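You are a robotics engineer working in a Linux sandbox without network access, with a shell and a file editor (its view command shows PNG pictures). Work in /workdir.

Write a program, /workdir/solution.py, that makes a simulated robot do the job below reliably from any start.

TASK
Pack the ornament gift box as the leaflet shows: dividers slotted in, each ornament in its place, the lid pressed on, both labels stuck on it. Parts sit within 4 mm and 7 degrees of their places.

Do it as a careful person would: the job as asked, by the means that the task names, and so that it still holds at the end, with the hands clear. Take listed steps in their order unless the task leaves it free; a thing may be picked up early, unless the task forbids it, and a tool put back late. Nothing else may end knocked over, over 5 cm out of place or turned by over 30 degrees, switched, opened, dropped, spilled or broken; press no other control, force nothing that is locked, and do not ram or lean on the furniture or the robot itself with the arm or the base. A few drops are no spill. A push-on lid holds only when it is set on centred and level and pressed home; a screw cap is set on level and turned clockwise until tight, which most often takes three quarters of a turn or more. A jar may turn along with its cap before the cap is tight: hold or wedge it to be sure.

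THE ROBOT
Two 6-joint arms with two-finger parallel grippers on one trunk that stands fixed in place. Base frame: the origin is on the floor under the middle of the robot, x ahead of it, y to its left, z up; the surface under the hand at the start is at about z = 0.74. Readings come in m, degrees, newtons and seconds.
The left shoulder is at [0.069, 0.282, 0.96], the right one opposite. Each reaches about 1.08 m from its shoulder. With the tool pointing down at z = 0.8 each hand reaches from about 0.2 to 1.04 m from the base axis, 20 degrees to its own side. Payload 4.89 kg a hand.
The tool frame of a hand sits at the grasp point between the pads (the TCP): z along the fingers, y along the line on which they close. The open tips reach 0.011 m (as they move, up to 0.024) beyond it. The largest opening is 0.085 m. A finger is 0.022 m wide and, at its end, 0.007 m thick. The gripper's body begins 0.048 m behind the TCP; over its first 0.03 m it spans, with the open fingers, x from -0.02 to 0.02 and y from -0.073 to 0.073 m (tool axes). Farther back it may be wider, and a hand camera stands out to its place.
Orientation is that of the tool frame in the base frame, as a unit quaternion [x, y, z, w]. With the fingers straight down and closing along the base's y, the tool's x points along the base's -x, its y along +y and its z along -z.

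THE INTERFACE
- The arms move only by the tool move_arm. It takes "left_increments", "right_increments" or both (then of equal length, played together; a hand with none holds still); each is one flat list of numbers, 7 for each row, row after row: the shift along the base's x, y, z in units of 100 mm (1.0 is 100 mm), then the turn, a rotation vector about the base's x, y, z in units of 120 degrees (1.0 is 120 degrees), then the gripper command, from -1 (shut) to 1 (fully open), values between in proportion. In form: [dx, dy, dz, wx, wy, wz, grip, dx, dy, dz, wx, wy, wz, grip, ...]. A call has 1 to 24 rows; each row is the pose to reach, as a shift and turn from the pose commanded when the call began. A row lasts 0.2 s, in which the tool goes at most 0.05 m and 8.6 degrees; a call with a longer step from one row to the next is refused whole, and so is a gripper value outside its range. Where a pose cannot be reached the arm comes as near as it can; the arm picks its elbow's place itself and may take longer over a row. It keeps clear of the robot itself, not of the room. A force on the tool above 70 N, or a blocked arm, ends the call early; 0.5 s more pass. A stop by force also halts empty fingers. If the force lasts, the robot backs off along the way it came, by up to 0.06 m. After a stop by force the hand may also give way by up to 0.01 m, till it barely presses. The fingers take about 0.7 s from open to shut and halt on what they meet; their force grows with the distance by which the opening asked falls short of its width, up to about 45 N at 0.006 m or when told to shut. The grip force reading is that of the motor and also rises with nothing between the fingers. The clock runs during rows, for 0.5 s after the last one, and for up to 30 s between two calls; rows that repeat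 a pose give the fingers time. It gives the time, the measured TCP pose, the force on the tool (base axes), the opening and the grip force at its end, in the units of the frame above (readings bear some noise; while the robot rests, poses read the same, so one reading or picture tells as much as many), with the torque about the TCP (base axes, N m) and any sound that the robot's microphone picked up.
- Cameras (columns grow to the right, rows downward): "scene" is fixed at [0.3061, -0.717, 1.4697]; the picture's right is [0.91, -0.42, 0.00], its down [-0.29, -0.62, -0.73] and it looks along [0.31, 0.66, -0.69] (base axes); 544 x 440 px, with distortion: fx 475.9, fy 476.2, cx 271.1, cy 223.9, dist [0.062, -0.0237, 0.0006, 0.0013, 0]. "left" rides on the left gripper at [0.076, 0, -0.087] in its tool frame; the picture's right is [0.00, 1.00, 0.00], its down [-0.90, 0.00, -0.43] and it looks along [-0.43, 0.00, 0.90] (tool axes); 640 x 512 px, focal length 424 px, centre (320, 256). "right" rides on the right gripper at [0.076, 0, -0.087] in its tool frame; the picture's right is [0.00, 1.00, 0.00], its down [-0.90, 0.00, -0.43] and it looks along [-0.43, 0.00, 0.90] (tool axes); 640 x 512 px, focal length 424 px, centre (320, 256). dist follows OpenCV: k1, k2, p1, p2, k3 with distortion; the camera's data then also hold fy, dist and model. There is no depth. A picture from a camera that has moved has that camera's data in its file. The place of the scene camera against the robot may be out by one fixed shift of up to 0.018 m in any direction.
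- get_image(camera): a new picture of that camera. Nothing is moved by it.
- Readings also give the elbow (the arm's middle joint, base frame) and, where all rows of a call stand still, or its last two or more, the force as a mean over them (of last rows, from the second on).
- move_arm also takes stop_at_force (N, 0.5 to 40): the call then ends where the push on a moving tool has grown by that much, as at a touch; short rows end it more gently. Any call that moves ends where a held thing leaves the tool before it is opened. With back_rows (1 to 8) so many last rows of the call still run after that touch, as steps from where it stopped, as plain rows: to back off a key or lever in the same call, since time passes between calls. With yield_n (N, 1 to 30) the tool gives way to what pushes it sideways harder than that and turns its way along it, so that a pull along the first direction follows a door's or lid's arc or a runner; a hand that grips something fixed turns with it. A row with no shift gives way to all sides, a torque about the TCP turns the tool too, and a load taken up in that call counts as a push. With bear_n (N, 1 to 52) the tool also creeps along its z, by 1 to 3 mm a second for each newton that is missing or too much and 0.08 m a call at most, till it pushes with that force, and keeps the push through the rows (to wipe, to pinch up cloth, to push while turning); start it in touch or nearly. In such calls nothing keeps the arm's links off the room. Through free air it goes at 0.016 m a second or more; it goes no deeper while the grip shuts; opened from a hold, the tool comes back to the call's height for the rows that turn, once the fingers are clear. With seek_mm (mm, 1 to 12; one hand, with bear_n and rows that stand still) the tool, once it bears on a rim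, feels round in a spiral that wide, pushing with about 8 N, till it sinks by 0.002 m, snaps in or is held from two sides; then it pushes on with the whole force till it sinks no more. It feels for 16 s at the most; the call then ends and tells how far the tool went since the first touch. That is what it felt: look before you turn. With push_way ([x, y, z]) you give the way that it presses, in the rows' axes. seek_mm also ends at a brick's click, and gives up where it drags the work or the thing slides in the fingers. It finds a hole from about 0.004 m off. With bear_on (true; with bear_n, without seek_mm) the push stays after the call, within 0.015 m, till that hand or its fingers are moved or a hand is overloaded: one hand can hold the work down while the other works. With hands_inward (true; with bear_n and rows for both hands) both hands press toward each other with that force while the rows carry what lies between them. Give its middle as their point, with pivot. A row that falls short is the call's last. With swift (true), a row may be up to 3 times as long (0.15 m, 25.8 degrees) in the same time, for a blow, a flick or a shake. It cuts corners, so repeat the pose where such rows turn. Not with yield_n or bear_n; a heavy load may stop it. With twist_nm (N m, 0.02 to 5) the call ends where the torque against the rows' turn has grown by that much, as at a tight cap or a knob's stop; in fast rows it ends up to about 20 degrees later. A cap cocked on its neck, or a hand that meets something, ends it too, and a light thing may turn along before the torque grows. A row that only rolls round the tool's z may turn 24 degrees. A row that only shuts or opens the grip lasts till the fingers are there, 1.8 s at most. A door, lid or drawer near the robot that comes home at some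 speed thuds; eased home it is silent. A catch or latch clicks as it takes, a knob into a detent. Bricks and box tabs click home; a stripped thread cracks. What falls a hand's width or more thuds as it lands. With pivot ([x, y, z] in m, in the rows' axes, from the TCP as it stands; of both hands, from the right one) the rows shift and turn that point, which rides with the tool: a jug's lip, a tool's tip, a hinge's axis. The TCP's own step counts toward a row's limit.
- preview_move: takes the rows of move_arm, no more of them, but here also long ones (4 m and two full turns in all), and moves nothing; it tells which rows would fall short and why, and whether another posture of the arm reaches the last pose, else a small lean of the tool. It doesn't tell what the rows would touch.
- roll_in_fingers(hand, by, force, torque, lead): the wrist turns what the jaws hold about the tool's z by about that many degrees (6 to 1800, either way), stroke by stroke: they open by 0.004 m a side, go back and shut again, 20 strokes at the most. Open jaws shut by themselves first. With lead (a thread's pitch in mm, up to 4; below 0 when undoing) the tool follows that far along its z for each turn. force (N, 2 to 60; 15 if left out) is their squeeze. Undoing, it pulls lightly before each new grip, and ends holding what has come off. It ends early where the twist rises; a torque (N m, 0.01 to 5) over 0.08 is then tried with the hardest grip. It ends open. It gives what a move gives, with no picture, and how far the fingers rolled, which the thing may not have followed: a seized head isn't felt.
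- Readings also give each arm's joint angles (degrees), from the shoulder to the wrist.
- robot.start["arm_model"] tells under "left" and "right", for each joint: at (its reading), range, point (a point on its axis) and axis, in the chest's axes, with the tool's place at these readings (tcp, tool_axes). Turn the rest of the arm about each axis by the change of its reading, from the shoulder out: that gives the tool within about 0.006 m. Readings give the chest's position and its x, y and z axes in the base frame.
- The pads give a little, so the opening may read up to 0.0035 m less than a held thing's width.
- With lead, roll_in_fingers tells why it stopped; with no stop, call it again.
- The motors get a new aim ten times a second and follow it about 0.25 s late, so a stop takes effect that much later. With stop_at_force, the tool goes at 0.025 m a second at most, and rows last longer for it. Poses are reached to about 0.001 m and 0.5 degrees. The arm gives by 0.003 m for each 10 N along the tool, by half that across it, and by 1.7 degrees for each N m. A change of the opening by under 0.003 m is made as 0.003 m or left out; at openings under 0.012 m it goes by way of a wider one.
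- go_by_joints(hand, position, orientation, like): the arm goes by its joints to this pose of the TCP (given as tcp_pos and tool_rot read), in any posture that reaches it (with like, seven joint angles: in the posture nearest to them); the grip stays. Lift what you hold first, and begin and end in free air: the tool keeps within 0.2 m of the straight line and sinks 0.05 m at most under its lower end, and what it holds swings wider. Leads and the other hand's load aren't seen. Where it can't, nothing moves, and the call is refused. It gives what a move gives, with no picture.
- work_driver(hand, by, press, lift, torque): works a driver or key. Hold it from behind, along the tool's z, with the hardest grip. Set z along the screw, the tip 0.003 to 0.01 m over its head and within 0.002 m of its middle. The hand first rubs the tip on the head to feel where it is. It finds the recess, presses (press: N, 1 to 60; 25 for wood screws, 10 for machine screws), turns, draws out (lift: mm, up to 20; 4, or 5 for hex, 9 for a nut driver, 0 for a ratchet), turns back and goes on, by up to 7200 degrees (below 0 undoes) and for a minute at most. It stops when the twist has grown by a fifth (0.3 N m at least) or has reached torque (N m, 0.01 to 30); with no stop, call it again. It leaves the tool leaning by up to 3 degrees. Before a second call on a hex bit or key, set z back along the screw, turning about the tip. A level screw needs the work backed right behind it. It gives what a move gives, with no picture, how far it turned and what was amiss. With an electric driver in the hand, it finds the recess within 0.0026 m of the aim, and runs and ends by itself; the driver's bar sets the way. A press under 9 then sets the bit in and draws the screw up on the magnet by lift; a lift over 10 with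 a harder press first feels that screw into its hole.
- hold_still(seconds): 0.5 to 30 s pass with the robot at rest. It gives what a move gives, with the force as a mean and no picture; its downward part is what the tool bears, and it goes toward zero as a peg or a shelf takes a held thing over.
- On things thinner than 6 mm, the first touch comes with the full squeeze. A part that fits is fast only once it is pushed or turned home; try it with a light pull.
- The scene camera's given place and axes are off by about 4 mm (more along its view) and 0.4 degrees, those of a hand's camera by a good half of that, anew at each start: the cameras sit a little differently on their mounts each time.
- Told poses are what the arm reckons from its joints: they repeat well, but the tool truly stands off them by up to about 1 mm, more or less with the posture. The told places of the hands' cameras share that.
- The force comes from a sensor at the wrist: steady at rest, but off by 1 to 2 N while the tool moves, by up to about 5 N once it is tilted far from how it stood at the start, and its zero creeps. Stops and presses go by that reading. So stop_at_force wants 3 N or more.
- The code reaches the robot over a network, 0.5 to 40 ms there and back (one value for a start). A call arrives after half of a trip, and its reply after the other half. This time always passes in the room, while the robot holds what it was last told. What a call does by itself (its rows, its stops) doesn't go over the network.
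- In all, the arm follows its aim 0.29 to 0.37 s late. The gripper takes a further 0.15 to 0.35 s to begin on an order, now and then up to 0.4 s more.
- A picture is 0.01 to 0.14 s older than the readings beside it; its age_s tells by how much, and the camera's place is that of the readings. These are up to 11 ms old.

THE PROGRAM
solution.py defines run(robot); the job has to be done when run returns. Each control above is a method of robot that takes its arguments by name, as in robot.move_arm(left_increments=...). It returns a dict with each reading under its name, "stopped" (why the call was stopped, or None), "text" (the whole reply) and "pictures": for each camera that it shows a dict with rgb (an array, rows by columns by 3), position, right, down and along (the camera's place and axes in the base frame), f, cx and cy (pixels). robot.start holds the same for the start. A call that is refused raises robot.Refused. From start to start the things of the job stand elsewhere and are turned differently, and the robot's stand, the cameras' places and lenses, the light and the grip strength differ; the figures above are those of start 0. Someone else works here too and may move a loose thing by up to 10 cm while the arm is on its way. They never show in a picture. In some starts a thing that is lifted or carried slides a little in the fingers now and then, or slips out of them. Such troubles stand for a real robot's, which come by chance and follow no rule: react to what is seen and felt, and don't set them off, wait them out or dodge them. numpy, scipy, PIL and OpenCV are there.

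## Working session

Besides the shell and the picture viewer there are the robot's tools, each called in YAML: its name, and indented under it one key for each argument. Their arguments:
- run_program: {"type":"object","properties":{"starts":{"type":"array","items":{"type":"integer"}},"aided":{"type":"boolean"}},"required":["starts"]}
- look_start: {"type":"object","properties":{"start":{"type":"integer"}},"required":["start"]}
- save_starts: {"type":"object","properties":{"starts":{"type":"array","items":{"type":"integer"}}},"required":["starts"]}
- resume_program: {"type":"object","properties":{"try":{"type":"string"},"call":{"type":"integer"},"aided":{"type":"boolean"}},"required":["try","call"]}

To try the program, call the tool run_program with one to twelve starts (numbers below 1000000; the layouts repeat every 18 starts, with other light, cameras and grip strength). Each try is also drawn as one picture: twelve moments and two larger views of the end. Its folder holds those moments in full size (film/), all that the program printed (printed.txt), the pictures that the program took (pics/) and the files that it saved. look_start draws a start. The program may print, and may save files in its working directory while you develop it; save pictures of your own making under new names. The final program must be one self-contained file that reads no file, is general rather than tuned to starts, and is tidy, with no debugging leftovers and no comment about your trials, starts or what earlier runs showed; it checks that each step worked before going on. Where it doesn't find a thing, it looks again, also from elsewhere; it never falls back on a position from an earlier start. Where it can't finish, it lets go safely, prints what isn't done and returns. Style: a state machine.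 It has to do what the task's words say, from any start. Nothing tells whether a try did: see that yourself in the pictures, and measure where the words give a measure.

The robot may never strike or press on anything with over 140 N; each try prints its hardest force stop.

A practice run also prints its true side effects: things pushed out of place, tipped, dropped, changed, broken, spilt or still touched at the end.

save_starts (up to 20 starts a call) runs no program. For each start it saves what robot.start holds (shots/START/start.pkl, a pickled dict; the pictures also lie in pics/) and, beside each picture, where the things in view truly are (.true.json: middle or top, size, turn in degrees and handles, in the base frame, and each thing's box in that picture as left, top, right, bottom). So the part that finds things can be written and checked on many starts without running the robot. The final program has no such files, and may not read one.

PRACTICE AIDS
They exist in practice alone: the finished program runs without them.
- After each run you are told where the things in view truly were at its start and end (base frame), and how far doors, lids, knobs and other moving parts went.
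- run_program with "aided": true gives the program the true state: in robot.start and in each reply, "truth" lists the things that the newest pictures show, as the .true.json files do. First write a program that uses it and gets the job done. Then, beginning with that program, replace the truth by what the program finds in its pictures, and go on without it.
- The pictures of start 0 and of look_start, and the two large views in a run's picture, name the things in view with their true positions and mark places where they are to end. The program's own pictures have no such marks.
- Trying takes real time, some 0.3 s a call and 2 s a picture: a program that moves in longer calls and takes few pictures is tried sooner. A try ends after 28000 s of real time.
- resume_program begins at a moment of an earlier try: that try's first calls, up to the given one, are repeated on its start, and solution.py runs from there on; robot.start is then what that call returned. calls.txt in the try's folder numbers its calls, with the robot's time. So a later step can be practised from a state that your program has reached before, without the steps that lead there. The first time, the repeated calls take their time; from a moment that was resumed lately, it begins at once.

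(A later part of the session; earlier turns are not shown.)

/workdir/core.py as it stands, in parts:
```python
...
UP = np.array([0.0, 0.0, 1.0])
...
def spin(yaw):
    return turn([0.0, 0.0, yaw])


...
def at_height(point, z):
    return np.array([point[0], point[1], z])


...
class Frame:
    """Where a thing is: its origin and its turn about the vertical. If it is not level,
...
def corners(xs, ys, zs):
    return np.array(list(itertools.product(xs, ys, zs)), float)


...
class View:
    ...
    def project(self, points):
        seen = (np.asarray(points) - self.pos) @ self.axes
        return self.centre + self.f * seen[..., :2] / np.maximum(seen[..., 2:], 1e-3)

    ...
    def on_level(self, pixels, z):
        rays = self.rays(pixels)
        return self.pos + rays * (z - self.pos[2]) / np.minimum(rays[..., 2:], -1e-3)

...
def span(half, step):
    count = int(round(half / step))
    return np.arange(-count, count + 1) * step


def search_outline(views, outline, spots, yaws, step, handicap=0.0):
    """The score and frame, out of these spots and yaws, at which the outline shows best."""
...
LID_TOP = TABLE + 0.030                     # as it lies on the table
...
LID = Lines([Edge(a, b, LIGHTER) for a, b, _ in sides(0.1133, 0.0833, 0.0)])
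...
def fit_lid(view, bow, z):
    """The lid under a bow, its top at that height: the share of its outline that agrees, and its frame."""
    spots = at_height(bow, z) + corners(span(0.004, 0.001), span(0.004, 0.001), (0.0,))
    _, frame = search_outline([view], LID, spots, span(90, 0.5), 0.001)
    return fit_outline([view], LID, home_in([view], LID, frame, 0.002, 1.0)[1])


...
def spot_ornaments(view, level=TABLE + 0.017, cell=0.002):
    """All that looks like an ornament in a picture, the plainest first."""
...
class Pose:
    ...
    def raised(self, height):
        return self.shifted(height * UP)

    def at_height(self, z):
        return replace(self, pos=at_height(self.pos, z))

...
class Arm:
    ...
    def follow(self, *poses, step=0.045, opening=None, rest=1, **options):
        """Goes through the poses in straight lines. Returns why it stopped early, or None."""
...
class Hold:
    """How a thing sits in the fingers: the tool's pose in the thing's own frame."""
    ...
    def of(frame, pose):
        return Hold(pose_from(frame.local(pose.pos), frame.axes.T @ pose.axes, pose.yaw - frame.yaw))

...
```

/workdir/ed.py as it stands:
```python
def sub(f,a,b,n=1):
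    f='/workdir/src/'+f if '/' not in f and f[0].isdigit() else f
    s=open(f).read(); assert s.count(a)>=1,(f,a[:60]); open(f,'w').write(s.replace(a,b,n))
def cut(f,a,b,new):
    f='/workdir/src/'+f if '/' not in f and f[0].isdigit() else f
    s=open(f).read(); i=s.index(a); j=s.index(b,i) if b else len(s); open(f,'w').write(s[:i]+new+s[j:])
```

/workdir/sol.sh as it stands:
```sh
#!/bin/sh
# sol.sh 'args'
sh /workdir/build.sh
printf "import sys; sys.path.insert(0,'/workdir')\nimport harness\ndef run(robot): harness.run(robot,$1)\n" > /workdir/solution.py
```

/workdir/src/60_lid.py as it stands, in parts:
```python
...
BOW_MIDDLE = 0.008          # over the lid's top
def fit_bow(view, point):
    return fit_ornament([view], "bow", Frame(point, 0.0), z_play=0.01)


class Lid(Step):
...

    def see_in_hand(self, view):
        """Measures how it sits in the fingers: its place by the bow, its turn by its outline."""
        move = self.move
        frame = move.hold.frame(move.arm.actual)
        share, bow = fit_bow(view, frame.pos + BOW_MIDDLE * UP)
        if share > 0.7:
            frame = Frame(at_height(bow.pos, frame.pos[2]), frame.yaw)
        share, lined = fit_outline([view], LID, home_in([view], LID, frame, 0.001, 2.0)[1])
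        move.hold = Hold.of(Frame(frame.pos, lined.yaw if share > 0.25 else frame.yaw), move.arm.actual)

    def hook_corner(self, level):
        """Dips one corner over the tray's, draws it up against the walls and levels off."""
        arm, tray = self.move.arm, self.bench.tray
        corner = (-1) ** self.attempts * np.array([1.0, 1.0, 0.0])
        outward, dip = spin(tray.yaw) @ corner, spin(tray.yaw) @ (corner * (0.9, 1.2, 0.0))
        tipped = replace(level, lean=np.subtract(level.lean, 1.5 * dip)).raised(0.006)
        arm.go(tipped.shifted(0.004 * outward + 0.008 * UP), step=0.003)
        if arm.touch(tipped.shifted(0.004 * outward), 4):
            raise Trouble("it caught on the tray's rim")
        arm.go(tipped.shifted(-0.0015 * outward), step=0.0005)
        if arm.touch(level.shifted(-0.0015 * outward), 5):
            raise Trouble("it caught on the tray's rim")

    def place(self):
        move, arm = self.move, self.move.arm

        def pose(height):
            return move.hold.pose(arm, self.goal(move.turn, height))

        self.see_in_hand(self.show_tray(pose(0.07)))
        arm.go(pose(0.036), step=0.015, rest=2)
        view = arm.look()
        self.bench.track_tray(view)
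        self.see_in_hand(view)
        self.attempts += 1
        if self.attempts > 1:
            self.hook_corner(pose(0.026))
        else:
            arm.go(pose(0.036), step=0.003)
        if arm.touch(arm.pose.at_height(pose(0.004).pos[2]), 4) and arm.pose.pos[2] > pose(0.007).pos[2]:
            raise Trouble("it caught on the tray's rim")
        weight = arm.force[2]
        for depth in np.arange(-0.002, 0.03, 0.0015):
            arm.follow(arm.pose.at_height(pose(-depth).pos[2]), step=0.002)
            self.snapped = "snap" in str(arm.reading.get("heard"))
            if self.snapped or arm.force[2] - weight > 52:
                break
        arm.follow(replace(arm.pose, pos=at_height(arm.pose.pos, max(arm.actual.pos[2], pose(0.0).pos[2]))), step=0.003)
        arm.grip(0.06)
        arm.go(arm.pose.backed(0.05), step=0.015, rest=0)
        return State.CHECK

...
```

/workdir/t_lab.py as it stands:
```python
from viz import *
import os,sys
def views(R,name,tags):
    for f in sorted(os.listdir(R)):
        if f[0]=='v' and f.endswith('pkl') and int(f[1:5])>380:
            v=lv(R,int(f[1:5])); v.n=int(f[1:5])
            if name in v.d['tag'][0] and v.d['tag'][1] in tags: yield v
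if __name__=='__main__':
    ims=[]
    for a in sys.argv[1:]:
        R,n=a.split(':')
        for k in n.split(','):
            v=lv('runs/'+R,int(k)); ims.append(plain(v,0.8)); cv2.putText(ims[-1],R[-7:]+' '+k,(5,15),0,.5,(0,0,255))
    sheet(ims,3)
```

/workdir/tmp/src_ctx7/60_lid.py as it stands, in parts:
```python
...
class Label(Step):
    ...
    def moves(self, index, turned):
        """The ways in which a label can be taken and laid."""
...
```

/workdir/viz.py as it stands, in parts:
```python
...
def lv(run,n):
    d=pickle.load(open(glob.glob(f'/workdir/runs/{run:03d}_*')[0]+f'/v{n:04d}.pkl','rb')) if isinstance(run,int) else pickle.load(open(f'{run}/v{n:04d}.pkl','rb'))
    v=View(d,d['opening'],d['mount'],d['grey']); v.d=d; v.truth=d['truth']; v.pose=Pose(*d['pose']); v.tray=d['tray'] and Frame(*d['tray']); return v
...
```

```bash
cd /workdir && python3 - <<'E'
from ed import *
cut('src/60_lid.py','    def see_in_hand(self, view):','    def hook_corner','''    def see_in_hand(self, view):
        """Measures how it sits in the fingers, where it may have slid or turned."""
        tool = self.move.arm.actual
        frame = self.move.hold.frame(tool)
        share, bow = fit_bow(view, frame.pos + BOW_MIDDLE * UP)
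        if share > 0.8:
            frame = Frame(at_height(bow.pos, frame.pos[2]), frame.yaw)
        spots = frame.pos + corners(span(0.005, 0.0006), (0.0,), span(0.005, 0.0008)) @ spin(tool.yaw).T
        score, lined = search_outline([view], LID, spots, frame.yaw + span(12, 0.25), 0.0006)
        if score > 0.2:
            frame = Frame(at_height(lined.pos, frame.pos[2]), lined.yaw)
        self.move.hold = Hold.of(frame, tool)

''')
sub('src/60_lid.py','''arm.pose.pos[2] > pose(0.007).pos[2]:''','''arm.pose.pos[2] > pose(0.012).pos[2]:''')
sub('src/60_lid.py','''        for depth in np.arange(-0.002, 0.03, 0.0015):
            arm.follow(arm.pose.at_height(pose(-depth).pos[2]), step=0.002)
''','''        for _ in range(24):
            arm.follow(arm.pose.raised(-0.0015), step=0.002)
''')
E
sed -n '/def see_in_hand/,/def hook_corner/p' src/60_lid.py; cat harness.py | head -150; sh sol.sh "only=(0,16,17,18)"; cat > t_lid6.py <<'E'
from t_lab import *
# lid on table: fit shares with the present cue
for R in sorted(glob.glob('runs/06[125]*')):
    for f in sorted(os.listdir(R)):
        if f[0]=='v' and f.endswith('pkl'):
            v=lv(R,int(f[1:5]))
            if v.d['tag']==('the lid','find') and v.pose.pos[2]<1.0:
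                bows=[t for t in spot_ornaments(v) if t.kind=='bow']
                for b in bows[:1]:
                    s,fr=fit_lid(v,fit_bow(v,v.on_level(v.project(b.frame.pos),LID_TOP+BOW_MIDDLE))[1].pos,LID_TOP)
                    print(R[5:],f,round(s,2),fr.pos.round(4),round(fr.yaw,1))
                break
E
python3 t_lid6.py
```

```text
    def see_in_hand(self, view):
        """Measures how it sits in the fingers, where it may have slid or turned."""
        tool = self.move.arm.actual
        frame = self.move.hold.frame(tool)
        share, bow = fit_bow(view, frame.pos + BOW_MIDDLE * UP)
        if share > 0.8:
            frame = Frame(at_height(bow.pos, frame.pos[2]), frame.yaw)
        spots = frame.pos + corners(span(0.005, 0.0006), (0.0,), span(0.005, 0.0008)) @ spin(tool.yaw).T
        score, lined = search_outline([view], LID, spots, frame.yaw + span(12, 0.25), 0.0006)
        if score > 0.2:
            frame = Frame(at_height(lined.pos, frame.pos[2]), lined.yaw)
        self.move.hold = Hold.of(frame, tool)

    def hook_corner(self, level):
# development wrapper: logs states, compares with truth when aided
import sys; sys.path.insert(0,'/workdir')
import core, pickle, time, traceback, os, json
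from core import *
np.set_printoptions(precision=1,suppress=True,linewidth=200)
KIND={'red bauble':'red','gold bauble':'gold','red yarn ball':'yarn','gilded pine cone':'cone','berry sprig':'sprig','cinnamon bundle':'cinnamon'}
class Spy:
    def __init__(s,robot): s._r=robot; s.n=0; s.pics=0; s.truth=None; s.t=0; s.log=open('moves.txt','w')
    def __getattr__(s,k):
        v=getattr(s._r,k)
        if k in('move_arm','get_image','preview_move','hold_still'):
            def f(**kw):
                r=v(**kw); s.n+=1
                if k=='get_image': s.truth=r.get('truth'); s.pics+=1
                if k=='preview_move' and 'every row is in reach' not in r['text']: print('      preview',s.n,r['text'][:330].replace('\n',' '))
                if k=='move_arm':
                    s.t=r['time']
                    h='left' if 'left_increments' in kw else 'right'
                    if r['stopped'] and 'as much as was asked' not in r['stopped']: print('      !',s.n,r['stopped'][:90],'w %.1f'%(r[h+'_gripper_width']*1000))
                    print(s.n,h[0],'t%.0f'%s.t,np.array(r[h+'_tcp_pos'])*1000,'F',np.array(r[h+'_ft_force']),'T',np.array(r[h+'_wrist_torque'])*1000,'w %.1f'%(r[h+'_gripper_width']*1000),'rows',len(kw[h+'_increments'])//7,'stop',kw.get('stop_at_force'),(r['stopped'] or '')[:60],file=s.log,flush=True)
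                    if r.get('heard'): print('      heard',s.n,r['heard'])
                return r
            return f
        return v
def tframe(x):
    k=KIND.get(x['name']); c=np.array(x['centre'],float)
    return Frame(c,x['yaw']-(90 if k in('cone','sprig') else 0))
def ttray(spy,b):
    t=[x for x in spy.truth or [] if 'kraft tray' in x['name']]
    return t and Frame(at_height(t[0]['centre'],RIM),b.tray.yaw+wrap(t[0]['yaw']-b.tray.yaw,180))
def run(robot,first=0,restore=None,hook=None,last=99,lost=None,drop=False,film=False,only=None):
    spy=Spy(robot); S={}; real=sys.stdout; sys.stdout=open('log.txt','w',buffering=1)
    look=Arm.look
    def look2(a):
        v=look(a); v.call=spy.n; S['v']=v
        pickle.dump(dict(rgb=v.rgb.astype(np.uint8),f=v.f,cx=v.centre[0],cy=v.centre[1],position=v.told_pos,right=v.told_axes[:,0],down=v.told_axes[:,1],along=v.told_axes[:,2],opening=a.opening,mount=a.mount,grey=a.grey,truth=spy.truth,pose=(a.actual.pos,a.actual.yaw,a.actual.lean),tray=S['b'].tray and (S['b'].tray.pos,S['b'].tray.yaw),tag=S.get('tag')),open('v%04d.pkl'%spy.n,'wb'))
        return v
    Arm.look=look2
    play=Arm._play
    def play2(a,poses,opening,**kw):
        if film and S.get('tag',('',''))[1]=='place' and 'label' in S['tag'][0] and a is S['b'].arm and a.pose.pos[2]<.86 and S['b'].arm.partner.pose.pos[2]<.83:
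            if len(poses)>8 and not kw and film==1:
                for k in range(0,len(poses),4):
                    r=play(a,poses[k:k+4],opening); a.look()
                return r
            r=play(a,poses,opening,**kw); a.look(); return r
        return play(a,poses,opening,**kw)
    Arm._play=play2
    ag=core.agenda
    def agenda2(b):
        S['b']=b; steps=ag(b)
        if restore:
            d=pickle.load(open(restore,'rb')); spy.n=d.pop('n')
            for n,(m,g,ask,p) in d.pop('arms').items(): a=b.arms[n]; a.mount,a.grey,a.asked=m,g,ask; a.pose=pose_from(*a._measured(),p)
            b.arm=b.arms[d.pop('arm')]; b.racked=[r for r in RACK if r in d['racked']]; d.pop('racked'); b.__dict__.update(d)
        if restore: b.slotted=[(s.half,s.place_in_tray) for s in steps[1:min(first,4)]]
        if lost: b.racked=list(RACK[first:]); steps[first].frame=Frame(np.array([*lost,TABLE]),0.)
        if drop:
            for st in steps[1:4]:
                def place(st=st,f=st.place):
                    if hasattr(st,'dropped'): return f()
                    st.dropped=1; arm=st.move.arm; rng=np.random.default_rng(int(abs(b.tray.pos[0])*1e6)+len(b.racked))
                    goal=st.move.hold.pose(arm,b.in_tray(st.place_in_tray).moved((0,0,st.move.turn))).at_height(CRUISE-.02)
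                    b.travel(arm,arm.pose.at_height(CRUISE).toward(goal,rng.uniform(.1,1)),rest=0); l=arm.load; arm.grip(.03); arm.grip(0.); arm.load=l
                    raise Trouble('test drop')
                st.place=place
        for i,st in enumerate(steps):
            st.i=i
            for name in [s.value for s in State if hasattr(st,s.value)]:
                def wrapd(st=st,name=name,f=getattr(st,name)):
                    S['tag']=(st.name,name); print('--',st.name,name,file=spy.log); n0=spy.n; t0=time.process_time()
                    if name=='find' and not hasattr(st,'begun'):
                        st.begun=1; print('#%d %s  @%d t=%.0f'%(st.i,st.name,spy.n,spy.t))
                        d={k:v for k,v in b.__dict__.items() if k not in('arms','arm')}; d['n']=spy.n; d['arm']=b.arm.name; d['arms']={n:(a.mount,a.grey,a.asked,a.pose.yaw) for n,a in b.arms.items()}
                        if st.i: pickle.dump({**d,'views':[slim(v) for v in b.views]},open('state%02d.pkl'%st.i,'wb'))
                    try: r=f()
                    finally: pass
                    o=''
                    m=st.move
                    if name=='pick' and m: o+=' %s lean %.0f yaw %.0f open %.0f w %.1f %s'%(m.arm.name,length(m.pick.lean),m.pick.yaw,m.opening*1000,m.arm.opening*1000,'ASIDE' if m.aside else '')
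                    if name=='find' and isinstance(st,Divider) and st.slot not in b.racked and st.frame:
                        c=st.frame.place((0,0,-.018)); xs=[x for x in spy.truth or [] if x['name'].endswith(' divider')]
                        o+=' LOOSE p%.0f r%.0f z%.0f'%(st.frame.pitch,st.frame.roll,(c[2]-TABLE)*1000)
                        if xs: x=min(xs,key=lambda x:length(c-x['centre'])); o+=' e%.1f t%d'%(length(c-x['centre'])*1000,x['tilt'])
                    if name=='check' and getattr(st,'lying',None): o+=' err %s'%np.array(st.error())
                    if st.i==0 and name=='check': o+=' %s %s lid %s'%(b.arms['left'].mount,b.arms['right'].mount,b.lid)
                    if name=='check' and hasattr(st,'seen'): o+=' seen %.2f %s %.1f'%st.seen
                    if name=='check' and isinstance(st,Label):
                        lid=[x for x in spy.truth or [] if 'lid' in x['name']]; lab=[x for x in spy.truth or [] if ('price','caution')[st.index] in x['name']]
                        if lid and lab:
                            g=st.goal(st.index,b.label_turn); L=Frame(np.array(lid[0]['centre'],float),g.yaw+wrap(lid[0]['yaw']-g.yaw,180))
                            o+=' LAB %s'%np.r_[(L.local(lab[0]['centre'])[:2]-st.PLACES[st.index])*1000,wrap(lab[0]['yaw']-L.yaw,180)]
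                    T=b.tray and ttray(spy,b)
                    if T and name in('check','place'):
                        o+=' trayerr %s'%np.r_[T.local(b.tray.pos)[:2]*1000,b.tray.yaw-T.yaw]
                        if isinstance(st,Ornament) and name=='check':
                            g=b.in_tray(st.place_in_tray); G=Frame(T.place((*st.place_in_tray[:2],0)),T.yaw+st.place_in_tray[3]); sg=np.array([1,np.sign(st.place_in_tray[1])])
                            xs=[x for x in spy.truth if KIND.get(x['name'])==st.kind and length(flat(G.local(x['centre'])))<.03]
                            for x in xs: o+=' TRUE %s tilt %s'%(np.r_[((x['centre']-G.pos)@spin(T.yaw))[:2]*1000*sg,0 if st.kind in BALLS else wrap(tframe(x).yaw-G.yaw,180 if st.kind=='cinnamon' else 360)],x['tilt'])
                    if hook: o+=hook(st,name,r,spy,S) or ''
                    print('   %s>%s @%d cpu %.0f%s'%(name,r.value,spy.n,time.process_time()-t0,o))
                    return r
                setattr(st,name,wrapd)
        return [steps[i] for i in only] if only else steps[first:last+1]
    core.agenda=agenda2
    try: core.run(spy)
    except Exception: traceback.print_exc(file=sys.stdout)
    finally: core.agenda=ag; Arm.look=look; Arm._play=play
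    print('calls',spy.n,'pics',spy.pics,'t',spy.t); sys.stdout=real; L=open('log.txt').read().splitlines(); print('\n'.join(L[-2:])[-400:])
def slim(v):
    import copy; w=copy.copy(v); w.__dict__.pop('colours',None); w.rgb=v.rgb.astype(np.uint8); return w
061_start17 v0501.pkl 0.87 [ 0.766 -0.293  0.77 ] -78.3
061_start3 v0415.pkl 0.66 [ 0.685 -0.318  0.77 ] 86.9
061_start9 v0438.pkl 0.57 [ 0.805 -0.388  0.77 ] 84.9
062_start18 v0446.pkl 0.87 [ 0.673 -0.349  0.77 ] 86.0
062_start24 v0459.pkl 0.74 [ 0.84 -0.33  0.77] 88.9
062_start25 v0455.pkl 0.81 [ 0.692 -0.326  0.77 ] 81.4
062_start28 v0467.pkl 0.77 [ 0.841 -0.296  0.77 ] -88.8
062_start29 v0415.pkl 0.89 [ 0.668 -0.329  0.77 ] 82.5
062_start30 v0513.pkl 0.71 [ 0.826 -0.423  0.77 ] 32.6
062_start31 v0443.pkl 0.87 [ 0.843 -0.21   0.77 ] -90.0
062_start32 v0453.pkl 0.7 [ 0.816 -0.351  0.77 ] 88.2
065_start18 v0040.pkl 0.9 [ 0.672 -0.349  0.77 ] 85.9
065_start2 v0040.pkl 0.92 [ 0.66  -0.299  0.77 ] 85.2
065_start24 v0040.pkl 0.89 [ 0.839 -0.33   0.77 ] 89.1
065_start29 v0040.pkl 0.94 [ 0.667 -0.329  0.77 ] 82.5
065_start3 v0040.pkl 0.85 [ 0.684 -0.318  0.77 ] 86.9
065_start30 v0040.pkl 0.68 [ 0.826 -0.423  0.77 ] 32.7
065_start31 v0040.pkl 0.84 [ 0.843 -0.21   0.77 ] -90.0
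065_start32 v0040.pkl 0.83 [ 0.815 -0.351  0.77 ] 88.3
```

run_program:
  starts: [18,24,29,30,31,32,3,2]
  aided: true

```text
start 18: the program ran to its end; ended at 332 s after 166 calls; force stops 0; side effects: none; picture: runs/067_start18/film.png
truly, at the start (base frame, m): large kraft tray middle [0.674, -0.017, 0.762], turned -93.0 degrees; long divider middle [0.795, -0.017, 0.764], turned -89.0 degrees; short divider middle [0.829, -0.016, 0.764], turned -89.0 degrees; short divider middle [0.863, -0.015, 0.764], turned -89.0 degrees; red bauble middle [0.613, 0.172, 0.764], turned 70.0 degrees; red bauble middle [0.479, 0.311, 0.76], turned 46.0 degrees; gold bauble middle [0.717, 0.26, 0.764], turned -2.0 degrees; gold bauble middle [0.827, 0.187, 0.764], turned -169.0 degrees; red yarn ball middle [0.83, 0.093, 0.756], turned 101.0 degrees; red yarn ball middle [0.407, 0.286, 0.756], turned -175.0 degrees; gilded pine cone middle [0.731, 0.325, 0.759], turned -180.0 degrees; gilded pine cone middle [0.732, 0.205, 0.759], turned 0.0 degrees; berry sprig middle [0.717, 0.413, 0.757], turned 57.0 degrees; cinnamon bundle middle [0.845, 0.329, 0.756], turned -90.0 degrees; berry sprig middle [0.509, 0.053, 0.754], turned 179.0 degrees; cinnamon bundle middle [1.006, 0.342, 0.752], turned -86.0 degrees
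truly, at the end (base frame, m): large kraft tray middle [0.673, -0.017, 0.762], turned -94.0 degrees; long divider middle [0.795, -0.017, 0.764], turned -89.0 degrees; short divider middle [0.829, -0.016, 0.764], turned -89.0 degrees; short divider middle [0.863, -0.015, 0.764], turned -89.0 degrees; red bauble middle [0.613, 0.172, 0.764], turned 70.0 degrees; red bauble middle [0.479, 0.311, 0.76], turned 46.0 degrees; gold bauble middle [0.717, 0.26, 0.764], turned -2.0 degrees; gold bauble middle [0.827, 0.187, 0.764], turned -169.0 degrees; red yarn ball middle [0.83, 0.093, 0.756], turned 101.0 degrees; red yarn ball middle [0.407, 0.286, 0.756], turned -175.0 degrees; gilded pine cone middle [0.731, 0.325, 0.759], turned -180.0 degrees; gilded pine cone middle [0.732, 0.205, 0.759], turned 0.0 degrees; berry sprig middle [0.717, 0.413, 0.757], turned 57.0 degrees; cinnamon bundle middle [0.845, 0.329, 0.756], turned -90.0 degrees; berry sprig middle [0.509, 0.053, 0.754], turned 179.0 degrees; cinnamon bundle middle [1.006, 0.342, 0.752], turned -86.0 degrees
The box is packed.
calls 166 pics 39 t 332.3

start 24: the program ran to its end; ended at 381 s after 179 calls; force stops 0; side effects: none; picture: runs/067_start24/film.png
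truly, at the start (base frame, m): large kraft tray middle [0.63, -0.041, 0.762], turned -10.0 degrees; long divider middle [0.838, -0.016, 0.764], turned -90.0 degrees; short divider middle [0.872, -0.016, 0.764], turned -90.0 degrees; short divider middle [0.906, -0.016, 0.764], turned -90.0 degrees; red bauble middle [0.571, 0.378, 0.76], turned 68.0 degrees; red bauble middle [0.657, 0.098, 0.76], turned 83.0 degrees; gold bauble middle [0.706, 0.23, 0.764], turned -105.0 degrees; gold bauble middle [0.502, 0.184, 0.76], turned -94.0 degrees; red yarn ball middle [0.761, 0.09, 0.756], turned -51.0 degrees; red yarn ball middle [0.559, 0.272, 0.756], turned -1.0 degrees; gilded pine cone middle [0.773, 0.32, 0.759], turned 180.0 degrees; gilded pine cone middle [0.773, 0.2, 0.759], turned 0.0 degrees; berry sprig middle [0.858, 0.456, 0.754], turned -62.0 degrees; cinnamon bundle middle [0.842, 0.33, 0.756], turned -92.0 degrees; berry sprig middle [0.828, 0.198, 0.758], turned 0.0 degrees; cinnamon bundle middle [0.993, 0.295, 0.752], turned 132.0 degrees
truly, at the end (base frame, m): large kraft tray middle [0.553, -0.063, 0.762], turned -11.0 degrees; long divider middle [0.838, -0.016, 0.764], turned -90.0 degrees; short divider middle [0.872, -0.016, 0.764], turned -90.0 degrees; short divider middle [0.906, -0.016, 0.764], turned -90.0 degrees; red bauble middle [0.571, 0.378, 0.76], turned 68.0 degrees; red bauble middle [0.657, 0.098, 0.76], turned 83.0 degrees; gold bauble middle [0.706, 0.23, 0.764], turned -105.0 degrees; gold bauble middle [0.502, 0.184, 0.76], turned -94.0 degrees; red yarn ball middle [0.761, 0.09, 0.756], turned -51.0 degrees; red yarn ball middle [0.559, 0.272, 0.756], turned -1.0 degrees; gilded pine cone middle [0.773, 0.32, 0.759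], turned 180.0 degrees; gilded pine cone middle [0.773, 0.2, 0.759], turned 0.0 degrees; berry sprig middle [0.858, 0.456, 0.754], turned -62.0 degrees; cinnamon bundle middle [0.842, 0.33, 0.756], turned -92.0 degrees; berry sprig middle [0.828, 0.198, 0.758], turned 0.0 degrees; cinnamon bundle middle [0.993, 0.295, 0.752], turned 132.0 degrees
Not done: the price label (it seems to be 10 mm and 0 degrees off its place)
calls 179 pics 45 t 380.5

start 29: the program ran to its end; ended at 258 s after 123 calls; force stops 0; side effects: none; picture: runs/067_start29/film.png
truly, at the start (base frame, m): large kraft tray middle [0.426, -0.063, 0.762], turned 175.0 degrees; long divider middle [0.667, -0.069, 0.764], turned -70.0 degrees; short divider middle [0.699, -0.058, 0.764], turned -70.0 degrees; short divider middle [0.731, -0.046, 0.764], turned -70.0 degrees; red bauble middle [0.413, 0.112, 0.76], turned -166.0 degrees; red bauble middle [0.532, 0.163, 0.764], turned -172.0 degrees; gold bauble middle [0.514, 0.446, 0.76], turned -75.0 degrees; gold bauble middle [0.353, 0.32, 0.76], turned 82.0 degrees; red yarn ball middle [0.532, 0.071, 0.756], turned 90.0 degrees; red yarn ball middle [0.354, 0.173, 0.756], turned -77.0 degrees; gilded pine cone middle [0.623, 0.32, 0.759], turned 180.0 degrees; gilded pine cone middle [0.623, 0.2, 0.759], turned 0.0 degrees; berry sprig middle [0.678, 0.324, 0.758], turned 0.0 degrees; cinnamon bundle middle [0.764, 0.305, 0.756], turned -137.0 degrees; berry sprig middle [0.622, 0.07, 0.754], turned -92.0 degrees; cinnamon bundle middle [0.742, 0.162, 0.756], turned 122.0 degrees
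truly, at the end (base frame, m): large kraft tray middle [0.426, -0.063, 0.762], turned 175.0 degrees; long divider middle [0.667, -0.069, 0.764], turned -70.0 degrees; short divider middle [0.699, -0.058, 0.764], turned -70.0 degrees; short divider middle [0.731, -0.046, 0.764], turned -70.0 degrees; red bauble middle [0.413, 0.112, 0.76], turned -166.0 degrees; gold bauble middle [0.353, 0.32, 0.76], turned 82.0 degrees; red yarn ball middle [0.354, 0.173, 0.756], turned -77.0 degrees; gilded pine cone middle [0.623, 0.32, 0.759], turned 180.0 degrees; gilded pine cone middle [0.623, 0.2, 0.759], turned 0.0 degrees; berry sprig middle [0.678, 0.324, 0.758], turned 0.0 degrees; cinnamon bundle middle [0.764, 0.305, 0.756], turned -137.0 degrees; berry sprig middle [0.622, 0.07, 0.754], turned -92.0 degrees; cinnamon bundle middle [0.742, 0.162, 0.756], turned 122.0 degrees; striped price label middle [0.45, -0.254, 0.78], turned 7.0 degrees; plain caution label middle [0.457, -0.318, 0.78], turned 7.0 degrees; clear rosette lid middle [0.425, -0.054, 0.81], turned 1.0 degrees
Not done: the lid (the right arm stopped in row 17 (right hand): the held thing left the tool); the price label; the caution label
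calls 123 pics 42 t 257.6

start 30: the program ran to its end; ended at 318 s after 163 calls; force stops 0; side effects: none; picture: runs/067_start30/film.png
truly, at the start (base frame, m): large kraft tray middle [0.553, -0.073, 0.762], turned 82.0 degrees; long divider middle [0.753, -0.077, 0.764], turned -57.0 degrees; short divider middle [0.781, -0.059, 0.764], turned -57.0 degrees; short divider middle [0.81, -0.04, 0.764], turned -57.0 degrees; red bauble middle [0.799, 0.216, 0.764], turned -15.0 degrees; red bauble middle [0.663, 0.16, 0.764], turned -114.0 degrees; gold bauble middle [0.492, 0.35, 0.76], turned 162.0 degrees; gold bauble middle [0.689, 0.097, 0.76], turned 99.0 degrees; red yarn ball middle [0.627, 0.083, 0.756], turned -54.0 degrees; red yarn ball middle [0.512, 0.086, 0.756], turned 105.0 degrees; gilded pine cone middle [0.723, 0.32, 0.759], turned 180.0 degrees; gilded pine cone middle [0.723, 0.2, 0.759], turned 0.0 degrees; berry sprig middle [0.821, 0.439, 0.754], turned -106.0 degrees; cinnamon bundle middle [0.933, 0.231, 0.752], turned -3.0 degrees; berry sprig middle [0.815, 0.142, 0.758], turned 103.0 degrees; cinnamon bundle middle [0.953, 0.317, 0.752], turned 2.0 degrees
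truly, at the end (base frame, m): large kraft tray middle [0.553, -0.073, 0.762], turned 83.0 degrees; long divider middle [0.753, -0.077, 0.764], turned -57.0 degrees; short divider middle [0.781, -0.059, 0.764], turned -57.0 degrees; short divider middle [0.81, -0.04, 0.764], turned -57.0 degrees; red bauble middle [0.799, 0.216, 0.764], turned -15.0 degrees; red bauble middle [0.663, 0.16, 0.764], turned -114.0 degrees; gold bauble middle [0.689, 0.097, 0.76], turned 99.0 degrees; red yarn ball middle [0.627, 0.083, 0.756], turned -54.0 degrees; red yarn ball middle [0.512, 0.086, 0.756], turned 105.0 degrees; gilded pine cone middle [0.723, 0.32, 0.759], turned 180.0 degrees; gilded pine cone middle [0.723, 0.2, 0.759], turned 0.0 degrees; berry sprig middle [0.821, 0.439, 0.754], turned -106.0 degrees; cinnamon bundle middle [0.933, 0.231, 0.752], turned -3.0 degrees; berry sprig middle [0.815, 0.142, 0.758], turned 103.0 degrees; cinnamon bundle middle [0.953, 0.317, 0.752], turned 2.0 degrees; striped price label middle [0.509, 0.002, 0.786], turned -97.0 degrees
The box is packed.
calls 163 pics 38 t 317.9

start 31: the program ran to its end; ended at 324 s after 166 calls; force stops 0; side effects: none; picture: runs/067_start31/film.png
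truly, at the start (base frame, m): large kraft tray middle [0.621, 0.005, 0.762], turned 77.0 degrees; long divider middle [0.78, 0.03, 0.764], turned -106.0 degrees; short divider middle [0.813, 0.02, 0.764], turned -106.0 degrees; short divider middle [0.846, 0.011, 0.764], turned -106.0 degrees; red bauble middle [0.659, 0.482, 0.764], turned 12.0 degrees; red bauble middle [0.482, 0.218, 0.76], turned -92.0 degrees; gold bauble middle [0.718, 0.179, 0.76], turned -129.0 degrees; gold bauble middle [0.736, 0.472, 0.764], turned -173.0 degrees; red yarn ball middle [0.573, 0.517, 0.756], turned 41.0 degrees; red yarn ball middle [0.635, 0.344, 0.76], turned -179.0 degrees; gilded pine cone middle [0.773, 0.42, 0.759], turned 180.0 degrees; gilded pine cone middle [0.773, 0.3, 0.759], turned 0.0 degrees; berry sprig middle [0.615, 0.176, 0.754], turned 77.0 degrees; cinnamon bundle middle [0.953, 0.466, 0.754], turned -21.0 degrees; berry sprig middle [0.869, 0.265, 0.758], turned 57.0 degrees; cinnamon bundle middle [0.982, 0.365, 0.752], turned -119.0 degrees
truly, at the end (base frame, m): large kraft tray middle [0.621, 0.006, 0.762], turned 77.0 degrees; long divider middle [0.78, 0.03, 0.764], turned -106.0 degrees; short divider middle [0.813, 0.02, 0.764], turned -106.0 degrees; short divider middle [0.846, 0.011, 0.764], turned -106.0 degrees; red bauble middle [0.659, 0.482, 0.764], turned 12.0 degrees; red bauble middle [0.482, 0.218, 0.76], turned -92.0 degrees; gold bauble middle [0.718, 0.179, 0.76], turned -129.0 degrees; gold bauble middle [0.736, 0.472, 0.764], turned -173.0 degrees; red yarn ball middle [0.573, 0.517, 0.756], turned 41.0 degrees; red yarn ball middle [0.635, 0.344, 0.76], turned -179.0 degrees; gilded pine cone middle [0.773, 0.42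, 0.759], turned 180.0 degrees; gilded pine cone middle [0.773, 0.3, 0.759], turned 0.0 degrees; berry sprig middle [0.615, 0.176, 0.754], turned 77.0 degrees; cinnamon bundle middle [0.953, 0.466, 0.754], turned -21.0 degrees; berry sprig middle [0.869, 0.265, 0.758], turned 57.0 degrees; cinnamon bundle middle [0.982, 0.365, 0.752], turned -119.0 degrees
Not done: the caution label (it seems to be 8 mm and 0 degrees off its place)
calls 166 pics 39 t 323.8

start 32: the program ran to its end; ended at 350 s after 172 calls; force stops 0; side effects: none; picture: runs/067_start32/film.png
truly, at the start (base frame, m): large kraft tray middle [0.606, -0.061, 0.762], turned 110.0 degrees; long divider middle [0.848, -0.025, 0.764], turned -90.0 degrees; short divider middle [0.882, -0.025, 0.764], turned -90.0 degrees; short divider middle [0.916, -0.025, 0.764], turned -90.0 degrees; red bauble middle [0.422, 0.11, 0.76], turned -156.0 degrees; red bauble middle [0.691, 0.168, 0.764], turned 8.0 degrees; gold bauble middle [0.886, 0.089, 0.76], turned -74.0 degrees; gold bauble middle [0.641, 0.144, 0.764], turned -85.0 degrees; red yarn ball middle [0.638, 0.444, 0.756], turned 102.0 degrees; red yarn ball middle [0.53, 0.136, 0.756], turned -120.0 degrees; gilded pine cone middle [0.775, 0.319, 0.759], turned -178.0 degrees; gilded pine cone middle [0.779, 0.199, 0.759], turned 2.0 degrees; berry sprig middle [0.501, 0.316, 0.754], turned -98.0 degrees; cinnamon bundle middle [0.932, 0.36, 0.755], turned -24.0 degrees; berry sprig middle [0.793, 0.1, 0.757], turned 23.0 degrees; cinnamon bundle middle [0.892, 0.223, 0.756], turned -92.0 degrees
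truly, at the end (base frame, m): large kraft tray middle [0.605, -0.061, 0.762], turned 110.0 degrees; long divider middle [0.848, -0.025, 0.764], turned -90.0 degrees; short divider middle [0.882, -0.025, 0.764], turned -90.0 degrees; short divider middle [0.916, -0.025, 0.764], turned -90.0 degrees; red bauble middle [0.422, 0.11, 0.76], turned -156.0 degrees; red bauble middle [0.691, 0.168, 0.764], turned 8.0 degrees; gold bauble middle [0.886, 0.089, 0.76], turned -74.0 degrees; gold bauble middle [0.641, 0.144, 0.764], turned -85.0 degrees; red yarn ball middle [0.638, 0.444, 0.756], turned 102.0 degrees; red yarn ball middle [0.53, 0.136, 0.756], turned -120.0 degrees; gilded pine cone middle [0.775, 0.319, 0.759], turned -178.0 degrees; gilded pine cone middle [0.779, 0.199, 0.759], turned 2.0 degrees; berry sprig middle [0.501, 0.316, 0.754], turned -98.0 degrees; cinnamon bundle middle [0.932, 0.36, 0.755], turned -24.0 degrees; berry sprig middle [0.793, 0.1, 0.757], turned 23.0 degrees; cinnamon bundle middle [0.892, 0.223, 0.756], turned -92.0 degrees
Not done: the price label (it seems to be 11 mm and 0 degrees off its place); the caution label (it seems to be 5 mm and 9 degrees off its place)
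calls 172 pics 42 t 350.1

start 3: the program ran to its end; ended at 331 s after 171 calls; force stops 0; side effects: none; picture: runs/067_start3/film.png
truly, at the start (base frame, m): large kraft tray middle [0.437, -0.062, 0.762], turned 95.0 degrees; long divider middle [0.659, -0.07, 0.764], turned -90.0 degrees; short divider middle [0.693, -0.07, 0.764], turned -90.0 degrees; short divider middle [0.727, -0.07, 0.764], turned -90.0 degrees; red bauble middle [0.377, 0.151, 0.76], turned 170.0 degrees; red bauble middle [0.598, 0.032, 0.76], turned -106.0 degrees; gold bauble middle [0.73, 0.046, 0.76], turned -179.0 degrees; gold bauble middle [0.74, 0.16, 0.764], turned 3.0 degrees; red yarn ball middle [0.427, 0.336, 0.756], turned -38.0 degrees; red yarn ball middle [0.718, 0.253, 0.76], turned -147.0 degrees; gilded pine cone middle [0.623, 0.32, 0.759], turned 180.0 degrees; gilded pine cone middle [0.623, 0.2, 0.759], turned 0.0 degrees; berry sprig middle [0.654, 0.407, 0.757], turned -150.0 degrees; cinnamon bundle middle [0.79, 0.402, 0.754], turned 58.0 degrees; berry sprig middle [0.524, 0.389, 0.758], turned -22.0 degrees; cinnamon bundle middle [0.876, 0.25, 0.752], turned -34.0 degrees
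truly, at the end (base frame, m): large kraft tray middle [0.436, -0.063, 0.762], turned 94.0 degrees; long divider middle [0.659, -0.07, 0.764], turned -90.0 degrees; short divider middle [0.693, -0.07, 0.764], turned -90.0 degrees; short divider middle [0.727, -0.07, 0.764], turned -90.0 degrees; red bauble middle [0.377, 0.151, 0.76], turned 170.0 degrees; red bauble middle [0.598, 0.032, 0.76], turned -106.0 degrees; gold bauble middle [0.73, 0.046, 0.76], turned -179.0 degrees; gold bauble middle [0.74, 0.16, 0.764], turned 3.0 degrees; red yarn ball middle [0.427, 0.336, 0.756], turned -38.0 degrees; red yarn ball middle [0.718, 0.253, 0.76], turned -147.0 degrees; gilded pine cone middle [0.623, 0.32, 0.759], turned 180.0 degrees; gilded pine cone middle [0.623, 0.2, 0.759], turned 0.0 degrees; berry sprig middle [0.654, 0.407, 0.757], turned -150.0 degrees; cinnamon bundle middle [0.79, 0.402, 0.754], turned 58.0 degrees; berry sprig middle [0.524, 0.389, 0.758], turned -22.0 degrees; cinnamon bundle middle [0.876, 0.25, 0.752], turned -34.0 degrees
Not done: the price label (it seems to be 12 mm and 0 degrees off its place)
calls 171 pics 42 t 331.3

start 2: the program ran to its end; ended at 337 s after 171 calls; force stops 0; side effects: none; picture: runs/067_start2/film.png
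truly, at the start (base frame, m): large kraft tray middle [0.46, 0.019, 0.762], turned 175.0 degrees; long divider middle [0.673, -0.016, 0.764], turned -73.0 degrees; short divider middle [0.705, -0.006, 0.764], turned -73.0 degrees; short divider middle [0.738, 0.003, 0.764], turned -73.0 degrees; red bauble middle [0.395, 0.298, 0.76], turned -24.0 degrees; red bauble middle [0.645, 0.492, 0.756], turned 125.0 degrees; gold bauble middle [0.338, 0.161, 0.76], turned -31.0 degrees; gold bauble middle [0.508, 0.212, 0.764], turned 23.0 degrees; red yarn ball middle [0.727, 0.388, 0.76], turned 85.0 degrees; red yarn ball middle [0.717, 0.463, 0.756], turned 27.0 degrees; gilded pine cone middle [0.623, 0.37, 0.759], turned 180.0 degrees; gilded pine cone middle [0.623, 0.25, 0.759], turned 0.0 degrees; berry sprig middle [0.812, 0.305, 0.754], turned -7.0 degrees; cinnamon bundle middle [0.437, 0.448, 0.752], turned -158.0 degrees; berry sprig middle [0.678, 0.248, 0.758], turned 0.0 degrees; cinnamon bundle middle [0.741, 0.188, 0.756], turned 81.0 degrees
truly, at the end (base frame, m): large kraft tray middle [0.46, 0.018, 0.762], turned 175.0 degrees; long divider middle [0.673, -0.016, 0.764], turned -73.0 degrees; short divider middle [0.705, -0.006, 0.764], turned -73.0 degrees; short divider middle [0.738, 0.003, 0.764], turned -73.0 degrees; red bauble middle [0.395, 0.298, 0.76], turned -24.0 degrees; red bauble middle [0.645, 0.492, 0.756], turned 125.0 degrees; gold bauble middle [0.338, 0.161, 0.76], turned -31.0 degrees; gold bauble middle [0.508, 0.212, 0.764], turned 23.0 degrees; red yarn ball middle [0.727, 0.388, 0.76], turned 85.0 degrees; red yarn ball middle [0.717, 0.463, 0.756], turned 27.0 degrees; gilded pine cone middle [0.623, 0.37, 0.759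], turned 180.0 degrees; gilded pine cone middle [0.623, 0.25, 0.759], turned 0.0 degrees; berry sprig middle [0.812, 0.305, 0.754], turned -7.0 degrees; cinnamon bundle middle [0.437, 0.448, 0.752], turned -158.0 degrees; berry sprig middle [0.678, 0.248, 0.758], turned 0.0 degrees; cinnamon bundle middle [0.741, 0.188, 0.756], turned 81.0 degrees
Not done: the caution label (it seems to be 11 mm and 0 degrees off its place)
calls 171 pics 40 t 336.9
```

```bash
cd /workdir && for s in 18 24 30 31 32 3 2; do echo "== $s"; grep -E "seen|  end|^the|!" runs/067_start$s/log.txt | sed 's/check>done @[0-9]* cpu [0-9]* //; s/trayerr.*//; s/      end//' | tr '\n' '|' | sed 's/seen/\n   seen/g; s/  */ /g'; echo; done; sed -n '/#16/,$p' runs/067_start29/log.txt | cut -c1-150 | head -50
```

```text
== 18
 0.013 0.1 [ 9.1 -0.9 0. ]| 0.022 0.1 [ 9.1 -1.5 0. ]| 0.034 0.03 [-1.4 -1.3 0. ]| 
 seen 0.77 [0.8 0.1 0. ] 0.0 | 0.013 0.55 [-0.8 -1.6 0. ]| 0.022 0.41 [-0.8 -1.6 0. ]| 0.034 0.16 [-0.8 -6.1 0. ]| 
 seen 0.56 [ 1. -1.6 0. ] 0.0 |
== 24
 0.013 0.54 [9.5 1.2 0. ]| 0.013 0.6 [10.2 1. 0. ]| 0.022 0.6 [9.6 0.9 0. ]| 0.034 0.64 [9.6 0.9 0. ]| 
 seen 0.62 [10.1 0.2 0. ] 0.0 | 0.013 0.69 [-0.3 1.5 0. ]| 0.022 0.48 [0. 1.5 0. ]| 0.034 0.1 [-11.4 -4.3 0. ]| 
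 seen 0.80 [1.6 0.3 0. ] 0.0 |
== 30
 0.013 0.19 [-2.5 3. 0. ]| 0.022 0.1 [7.3 4.3 0. ]| 0.034 0.08 [-0.7 -6.1 0. ]| 
 seen 0.80 [-0.5 -0.9 0. ] 0.0 | 0.013 0.37 [ 0.3 10.3 0. ]| 0.022 0.35 [ 2.6 -8.8 0. ]| 0.034 0.23 [ 2.5 -8.2 0. ]| 
 seen 0.79 [ 0.2 -1.9 0. ] 0.0 |
== 31
 0.013 0.25 [-5.9 1.7 0. ]| 0.022 0.4 [-5.8 1.1 0. ]| 0.034 0.4 [-5.9 1.7 0. ]| 
 seen 0.70 [0.3 2.4 0. ] 0.0 | 0.013 0.67 [7.2 2.3 0. ]| 0.013 0.74 [6.9 2.2 0. ]| 0.022 0.77 [6.5 2.5 0. ]| 0.034 0.74 [7.2 2.3 0. ]| 
 seen 0.64 [7.1 2.6 0. ] 0.0 |
== 32
 0.013 0.66 [10.1 -0.2 0. ]| 0.013 0.74 [10.4 0.3 0. ]| 0.022 0.74 [10.3 0.1 0. ]| 0.034 0.74 [10.4 0.3 0. ]| 
 seen 0.72 [10.5 0.3 0. ] 0.0 | 0.013 0.24 [-4.8 -2.7 0. ]| 0.022 0.25 [2.3 4.6 0. ]| 0.034 0.21 [2.8 4.1 0. ]| 
 seen 0.82 [-4.8 0.9 0. ] -8.7 |
== 3
 0.013 0.23 [ 8.1 -0.7 0. ]| 0.022 0.56 [12. -0.4 0. ]| 0.034 0.27 [ 8.4 -4. 0. ]| 
 seen 0.70 [11.6 -0.7 0. ] 0.0 | 0.013 0.62 [-3.1 -1.2 0. ]| 0.013 0.45 [-3.1 -1.2 0. ]| 0.022 0.04 [ 8.2 -2.5 0. ]| 0.034 0.14 [-11.4 -6.3 0. ]| 
 seen 0.76 [-0.8 0.1 0. ] 0.0 |
== 2
 0.013 0.63 [2.3 0.8 0. ]| 0.013 0.64 [2.9 0.9 0. ]| 0.022 0.62 [2.3 1.1 0. ]| 0.034 0.58 [2.3 0.8 0. ]| 
 seen 0.67 [2.4 1.1 0. ] 1.2 | 0.013 0.75 [10.8 0.1 0. ]| 0.013 0.78 [10.8 0.1 0. ]| 0.022 0.78 [10.8 0.1 0. ]| 0.034 0.78 [10.8 0.1 0. ]| 
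 seen 0.80 [10.9 0.2 0. ] 0.0 |
#16 the lid  @38 t=103
   find>pick @40 cpu 1
   pick>place @49 cpu 0 right lean 0 yaw -8 open 60 w 38.9 
      ! 50 stopped in row 17 (right hand): the held thing left the tool; the commanded pose is now th w 27.7
the lid: the right arm stopped in row 17 (right hand): the held thing left the tool
   recover>check @50 cpu 0
   check>find @52 cpu 1 trayerr [ 1.3 -0.6  0.5]
   find>search @59 cpu 1
   search>find @78 cpu 2
   find>search @80 cpu 0
   search>find @99 cpu 2
   find>search @101 cpu 0
   search>find @120 cpu 3
   find>search @122 cpu 0
Not done: the lid (the right arm stopped in row 17 (right hand): the held thing left the tool); the price label; the caution label
calls 123 pics 42 t 257.6
```

```bash
cd /workdir && cat > t_st.py <<'E'
import re,sys,glob
for R in sorted(glob.glob('runs/%s_*'%sys.argv[1])):
    L=open(R+'/moves.txt').read().split('-- ')
    seen=re.findall(r'seen \S+ (\[.*?\] \S+)',open(R+'/log.txt').read()); k=0
    for part in L:
        if re.match(r'the (price|caution) label place',part):
            o=[]
            for l in part.splitlines()[1:]:
                m=re.match(r'(\d+) (\w) t\d+ \[(.*?)\] F \[(.*?)\] T \[(.*?)\] w (\S+) rows (\d+) stop (\S+)',l)
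                if m: o.append((int(m[1]),m[2],float(m[3].split()[2]),float(m[4].split()[2]),float(m[6]),m[8]))
            i=next((j for j,x in enumerate(o) if x[5]=='10'),None)
            if i: print(R[5:],part[4:9],seen[k:k+1],'@%d'%o[i][0],' '.join('%s%.1f/%.0f/w%.0f'%('T' if x[5]=='10' else '',x[2]-810.5,x[3],x[4]) for x in o[i-1:i+8]))
            k+=1
E
python3 t_st.py 067; cat t_film2.py
```

```text
067_start18 price ['[0.8 0.1 0. ] 0.0'] @90 5.4/0/w0 T-0.6/0/w0 -0.3/0/w13 T-0.7/2/w13 -1.0/2/w22 T-0.9/1/w22 -1.4/-0/w34 T-1.7/1/w34 -2.6/0/w46
067_start18 cauti ['[ 1.  -1.6  0. ] 0.0'] @140 5.6/0/w0 T-0.8/0/w0 -0.6/0/w13 T-0.8/1/w13 -1.1/2/w22 T-1.2/3/w22 -1.6/0/w34 T-1.8/2/w34 -2.6/-0/w46
067_start2 price ['[2.4 1.1 0. ] 1.2'] @91 6.2/0/w0 T3.5/0/w0 3.8/0/w13 4.1/0/w13 4.1/-0/w13 T-0.2/6/w13 0.0/0/w22 T-0.4/1/w22 -0.3/1/w34
067_start2 cauti ['[10.9  0.2  0. ] 0.0'] @143 6.9/5/w0 T-0.4/1/w0 0.2/2/w13 0.2/0/w13 0.3/1/w13 T-0.5/2/w13 -0.3/1/w22 T-0.5/2/w22 -0.4/0/w34
067_start24 price ['[10.1  0.2  0. ] 0.0'] @104 5.8/2/w0 T-0.8/1/w0 -0.2/1/w13 -0.5/-0/w13 -0.1/-1/w13 T-0.8/1/w13 -0.8/2/w22 T-0.7/2/w22 -1.6/-0/w34
067_start24 cauti ['[1.6 0.3 0. ] 0.0'] @154 6.4/1/w0 T1.0/-1/w0 1.4/-0/w13 T-0.7/0/w13 -0.6/-1/w22 T-0.9/0/w22 -0.9/-1/w34 T-2.0/1/w34 -2.0/-1/w46
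067_start3 price ['[11.6 -0.7  0. ] 0.0'] @94 5.8/-1/w0 T-0.2/-1/w0 0.1/-1/w13 T0.1/-1/w13 -0.2/-1/w22 T-0.3/-0/w22 -1.1/-1/w34 T-1.1/-0/w34 -1.7/-1/w47
067_start3 cauti ['[-0.8  0.1  0. ] 0.0'] @140 5.7/-1/w0 T-0.2/-1/w0 0.1/-0/w13 0.4/-1/w13 0.5/-0/w13 T0.2/0/w13 0.3/-0/w22 T-0.3/1/w22 -0.6/-0/w34
067_start30 price ['[-0.5 -0.9  0. ] 0.0'] @90 5.3/0/w0 T2.1/-0/w0 2.4/0/w13 T0.1/1/w13 -0.1/-0/w22 T-0.2/0/w22 -1.0/0/w34 T-1.1/0/w34 -1.8/-0/w46
067_start30 cauti ['[ 0.2 -1.9  0. ] 0.0'] @138 6.2/1/w0 T1.8/0/w0 2.2/0/w13 T-0.1/1/w13 0.1/0/w22 T-0.4/2/w22 -1.1/1/w34 T-1.4/2/w34 -1.9/0/w46
067_start31 price ['[0.3 2.4 0. ] 0.0'] @90 5.8/2/w0 T-0.1/0/w0 0.2/0/w13 T-0.1/1/w13 -0.3/2/w22 T0.0/3/w22 -0.8/0/w34 T-0.9/1/w34 -2.0/-0/w46
067_start31 cauti ['[7.1 2.6 0. ] 0.0'] @137 6.3/2/w0 T-0.2/1/w0 0.1/1/w13 0.5/0/w13 0.7/0/w13 T0.2/1/w13 -0.2/2/w22 T-0.2/2/w22 -0.9/0/w34
067_start32 price ['[10.5  0.3  0. ] 0.0'] @94 5.5/0/w0 T0.0/0/w0 0.6/0/w13 1.0/-0/w13 1.3/0/w13 T-0.6/1/w13 -0.7/2/w22 T-0.7/2/w22 -1.4/0/w34
067_start32 cauti ['[-4.8  0.9  0. ] -8.7'] @144 5.4/0/w0 T-0.5/0/w0 -0.2/-0/w13 T-0.3/0/w13 -0.5/2/w22 T-0.5/1/w22 -1.3/0/w34 T-1.5/1/w34 -2.4/0/w46
from t_lab import *
import t_lab
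R='runs/'+sys.argv[1]; ims=[]
name=sys.argv[2]; idx=int(name=='caution'); turn_=int(sys.argv[3])
for f in sorted(os.listdir(R)):
    if f[0]=='v' and f.endswith('pkl'):
        v=lv(R,int(f[1:5]))
        if name not in v.d['tag'][0] or v.d['tag'][1]!='place' or v.pose.pos[2]>.85: continue
        lid=Frame(at_height(v.tray.pos,LID_ON),v.tray.yaw+turn_); g=Frame(lid.place((*Label.PLACES[idx],0)),lid.yaw)
        xs,ys=np.meshgrid(np.arange(0.035,-0.04,-0.0002),np.arange(-0.02,0.02,0.0002))
        im=v.sample(v.rgb,v.project(g.place(np.dstack([xs,ys,0*xs]))))[:,:,::-1]
        im=np.clip(gam(im,0.7),0,255).astype(np.uint8).copy()
        for x in (0.025,-0.025,-0.00835): cv2.line(im,(int((0.035-x)/0.0002),0),(int((0.035-x)/0.0002),200),(0,255,0))
        cv2.putText(im,'%s z%.1f w%.0f'%(f[1:5],(v.pose.pos[2]+v.pose.axes[2,2]*tip_reach(v.d['opening'])-LID_ON)*1000,v.d['opening']*1000),(5,15),0,.5,(0,255,255)); ims.append(im)
sheet(ims[:int(sys.argv[4]) if len(sys.argv)>4 else 12],4)
```

```bash
cd /workdir && grep -n "^#17\|^#18" runs/067_start24/log.txt runs/067_start32/log.txt runs/067_start2/log.txt runs/067_start3/log.txt; python3 t_lab.py 067_start24:106,108,111 067_start18:92,95,98 067_start32:96,146,149
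```

```text
runs/067_start24/log.txt:11:#17 the price label  @78 t=181
runs/067_start24/log.txt:20:#18 the caution label  @131 t=281
runs/067_start32/log.txt:10:#17 the price label  @65 t=145
runs/067_start32/log.txt:19:#18 the caution label  @121 t=254
runs/067_start2/log.txt:10:#17 the price label  @65 t=144
runs/067_start2/log.txt:19:#18 the caution label  @120 t=240
runs/067_start3/log.txt:10:#17 the price label  @65 t=145
runs/067_start3/log.txt:18:#18 the caution label  @118 t=238Traceback (most recent call last):
  File "/workdir/t_lab.py", line 13, in <module>
    v=lv('runs/'+R,int(k)); ims.append(plain(v,0.8)); cv2.putText(ims[-1],R[-7:]+' '+k,(5,15),0,.5,(0,0,255))
  File "/workdir/viz.py", line 18, in lv
    d=pickle.load(open(glob.glob(f'/workdir/runs/{run:03d}_*')[0]+f'/v{n:04d}.pkl','rb')) if isinstance(run,int) else pickle.load(open(f'{run}/v{n:04d}.pkl','rb'))
                                                                                                                                  ~~~~^^^^^^^^^^^^^^^^^^^^^^^^^^^^
FileNotFoundError: [Errno 2] No such file or directory: 'runs/067_start24/v0111.pkl'
```

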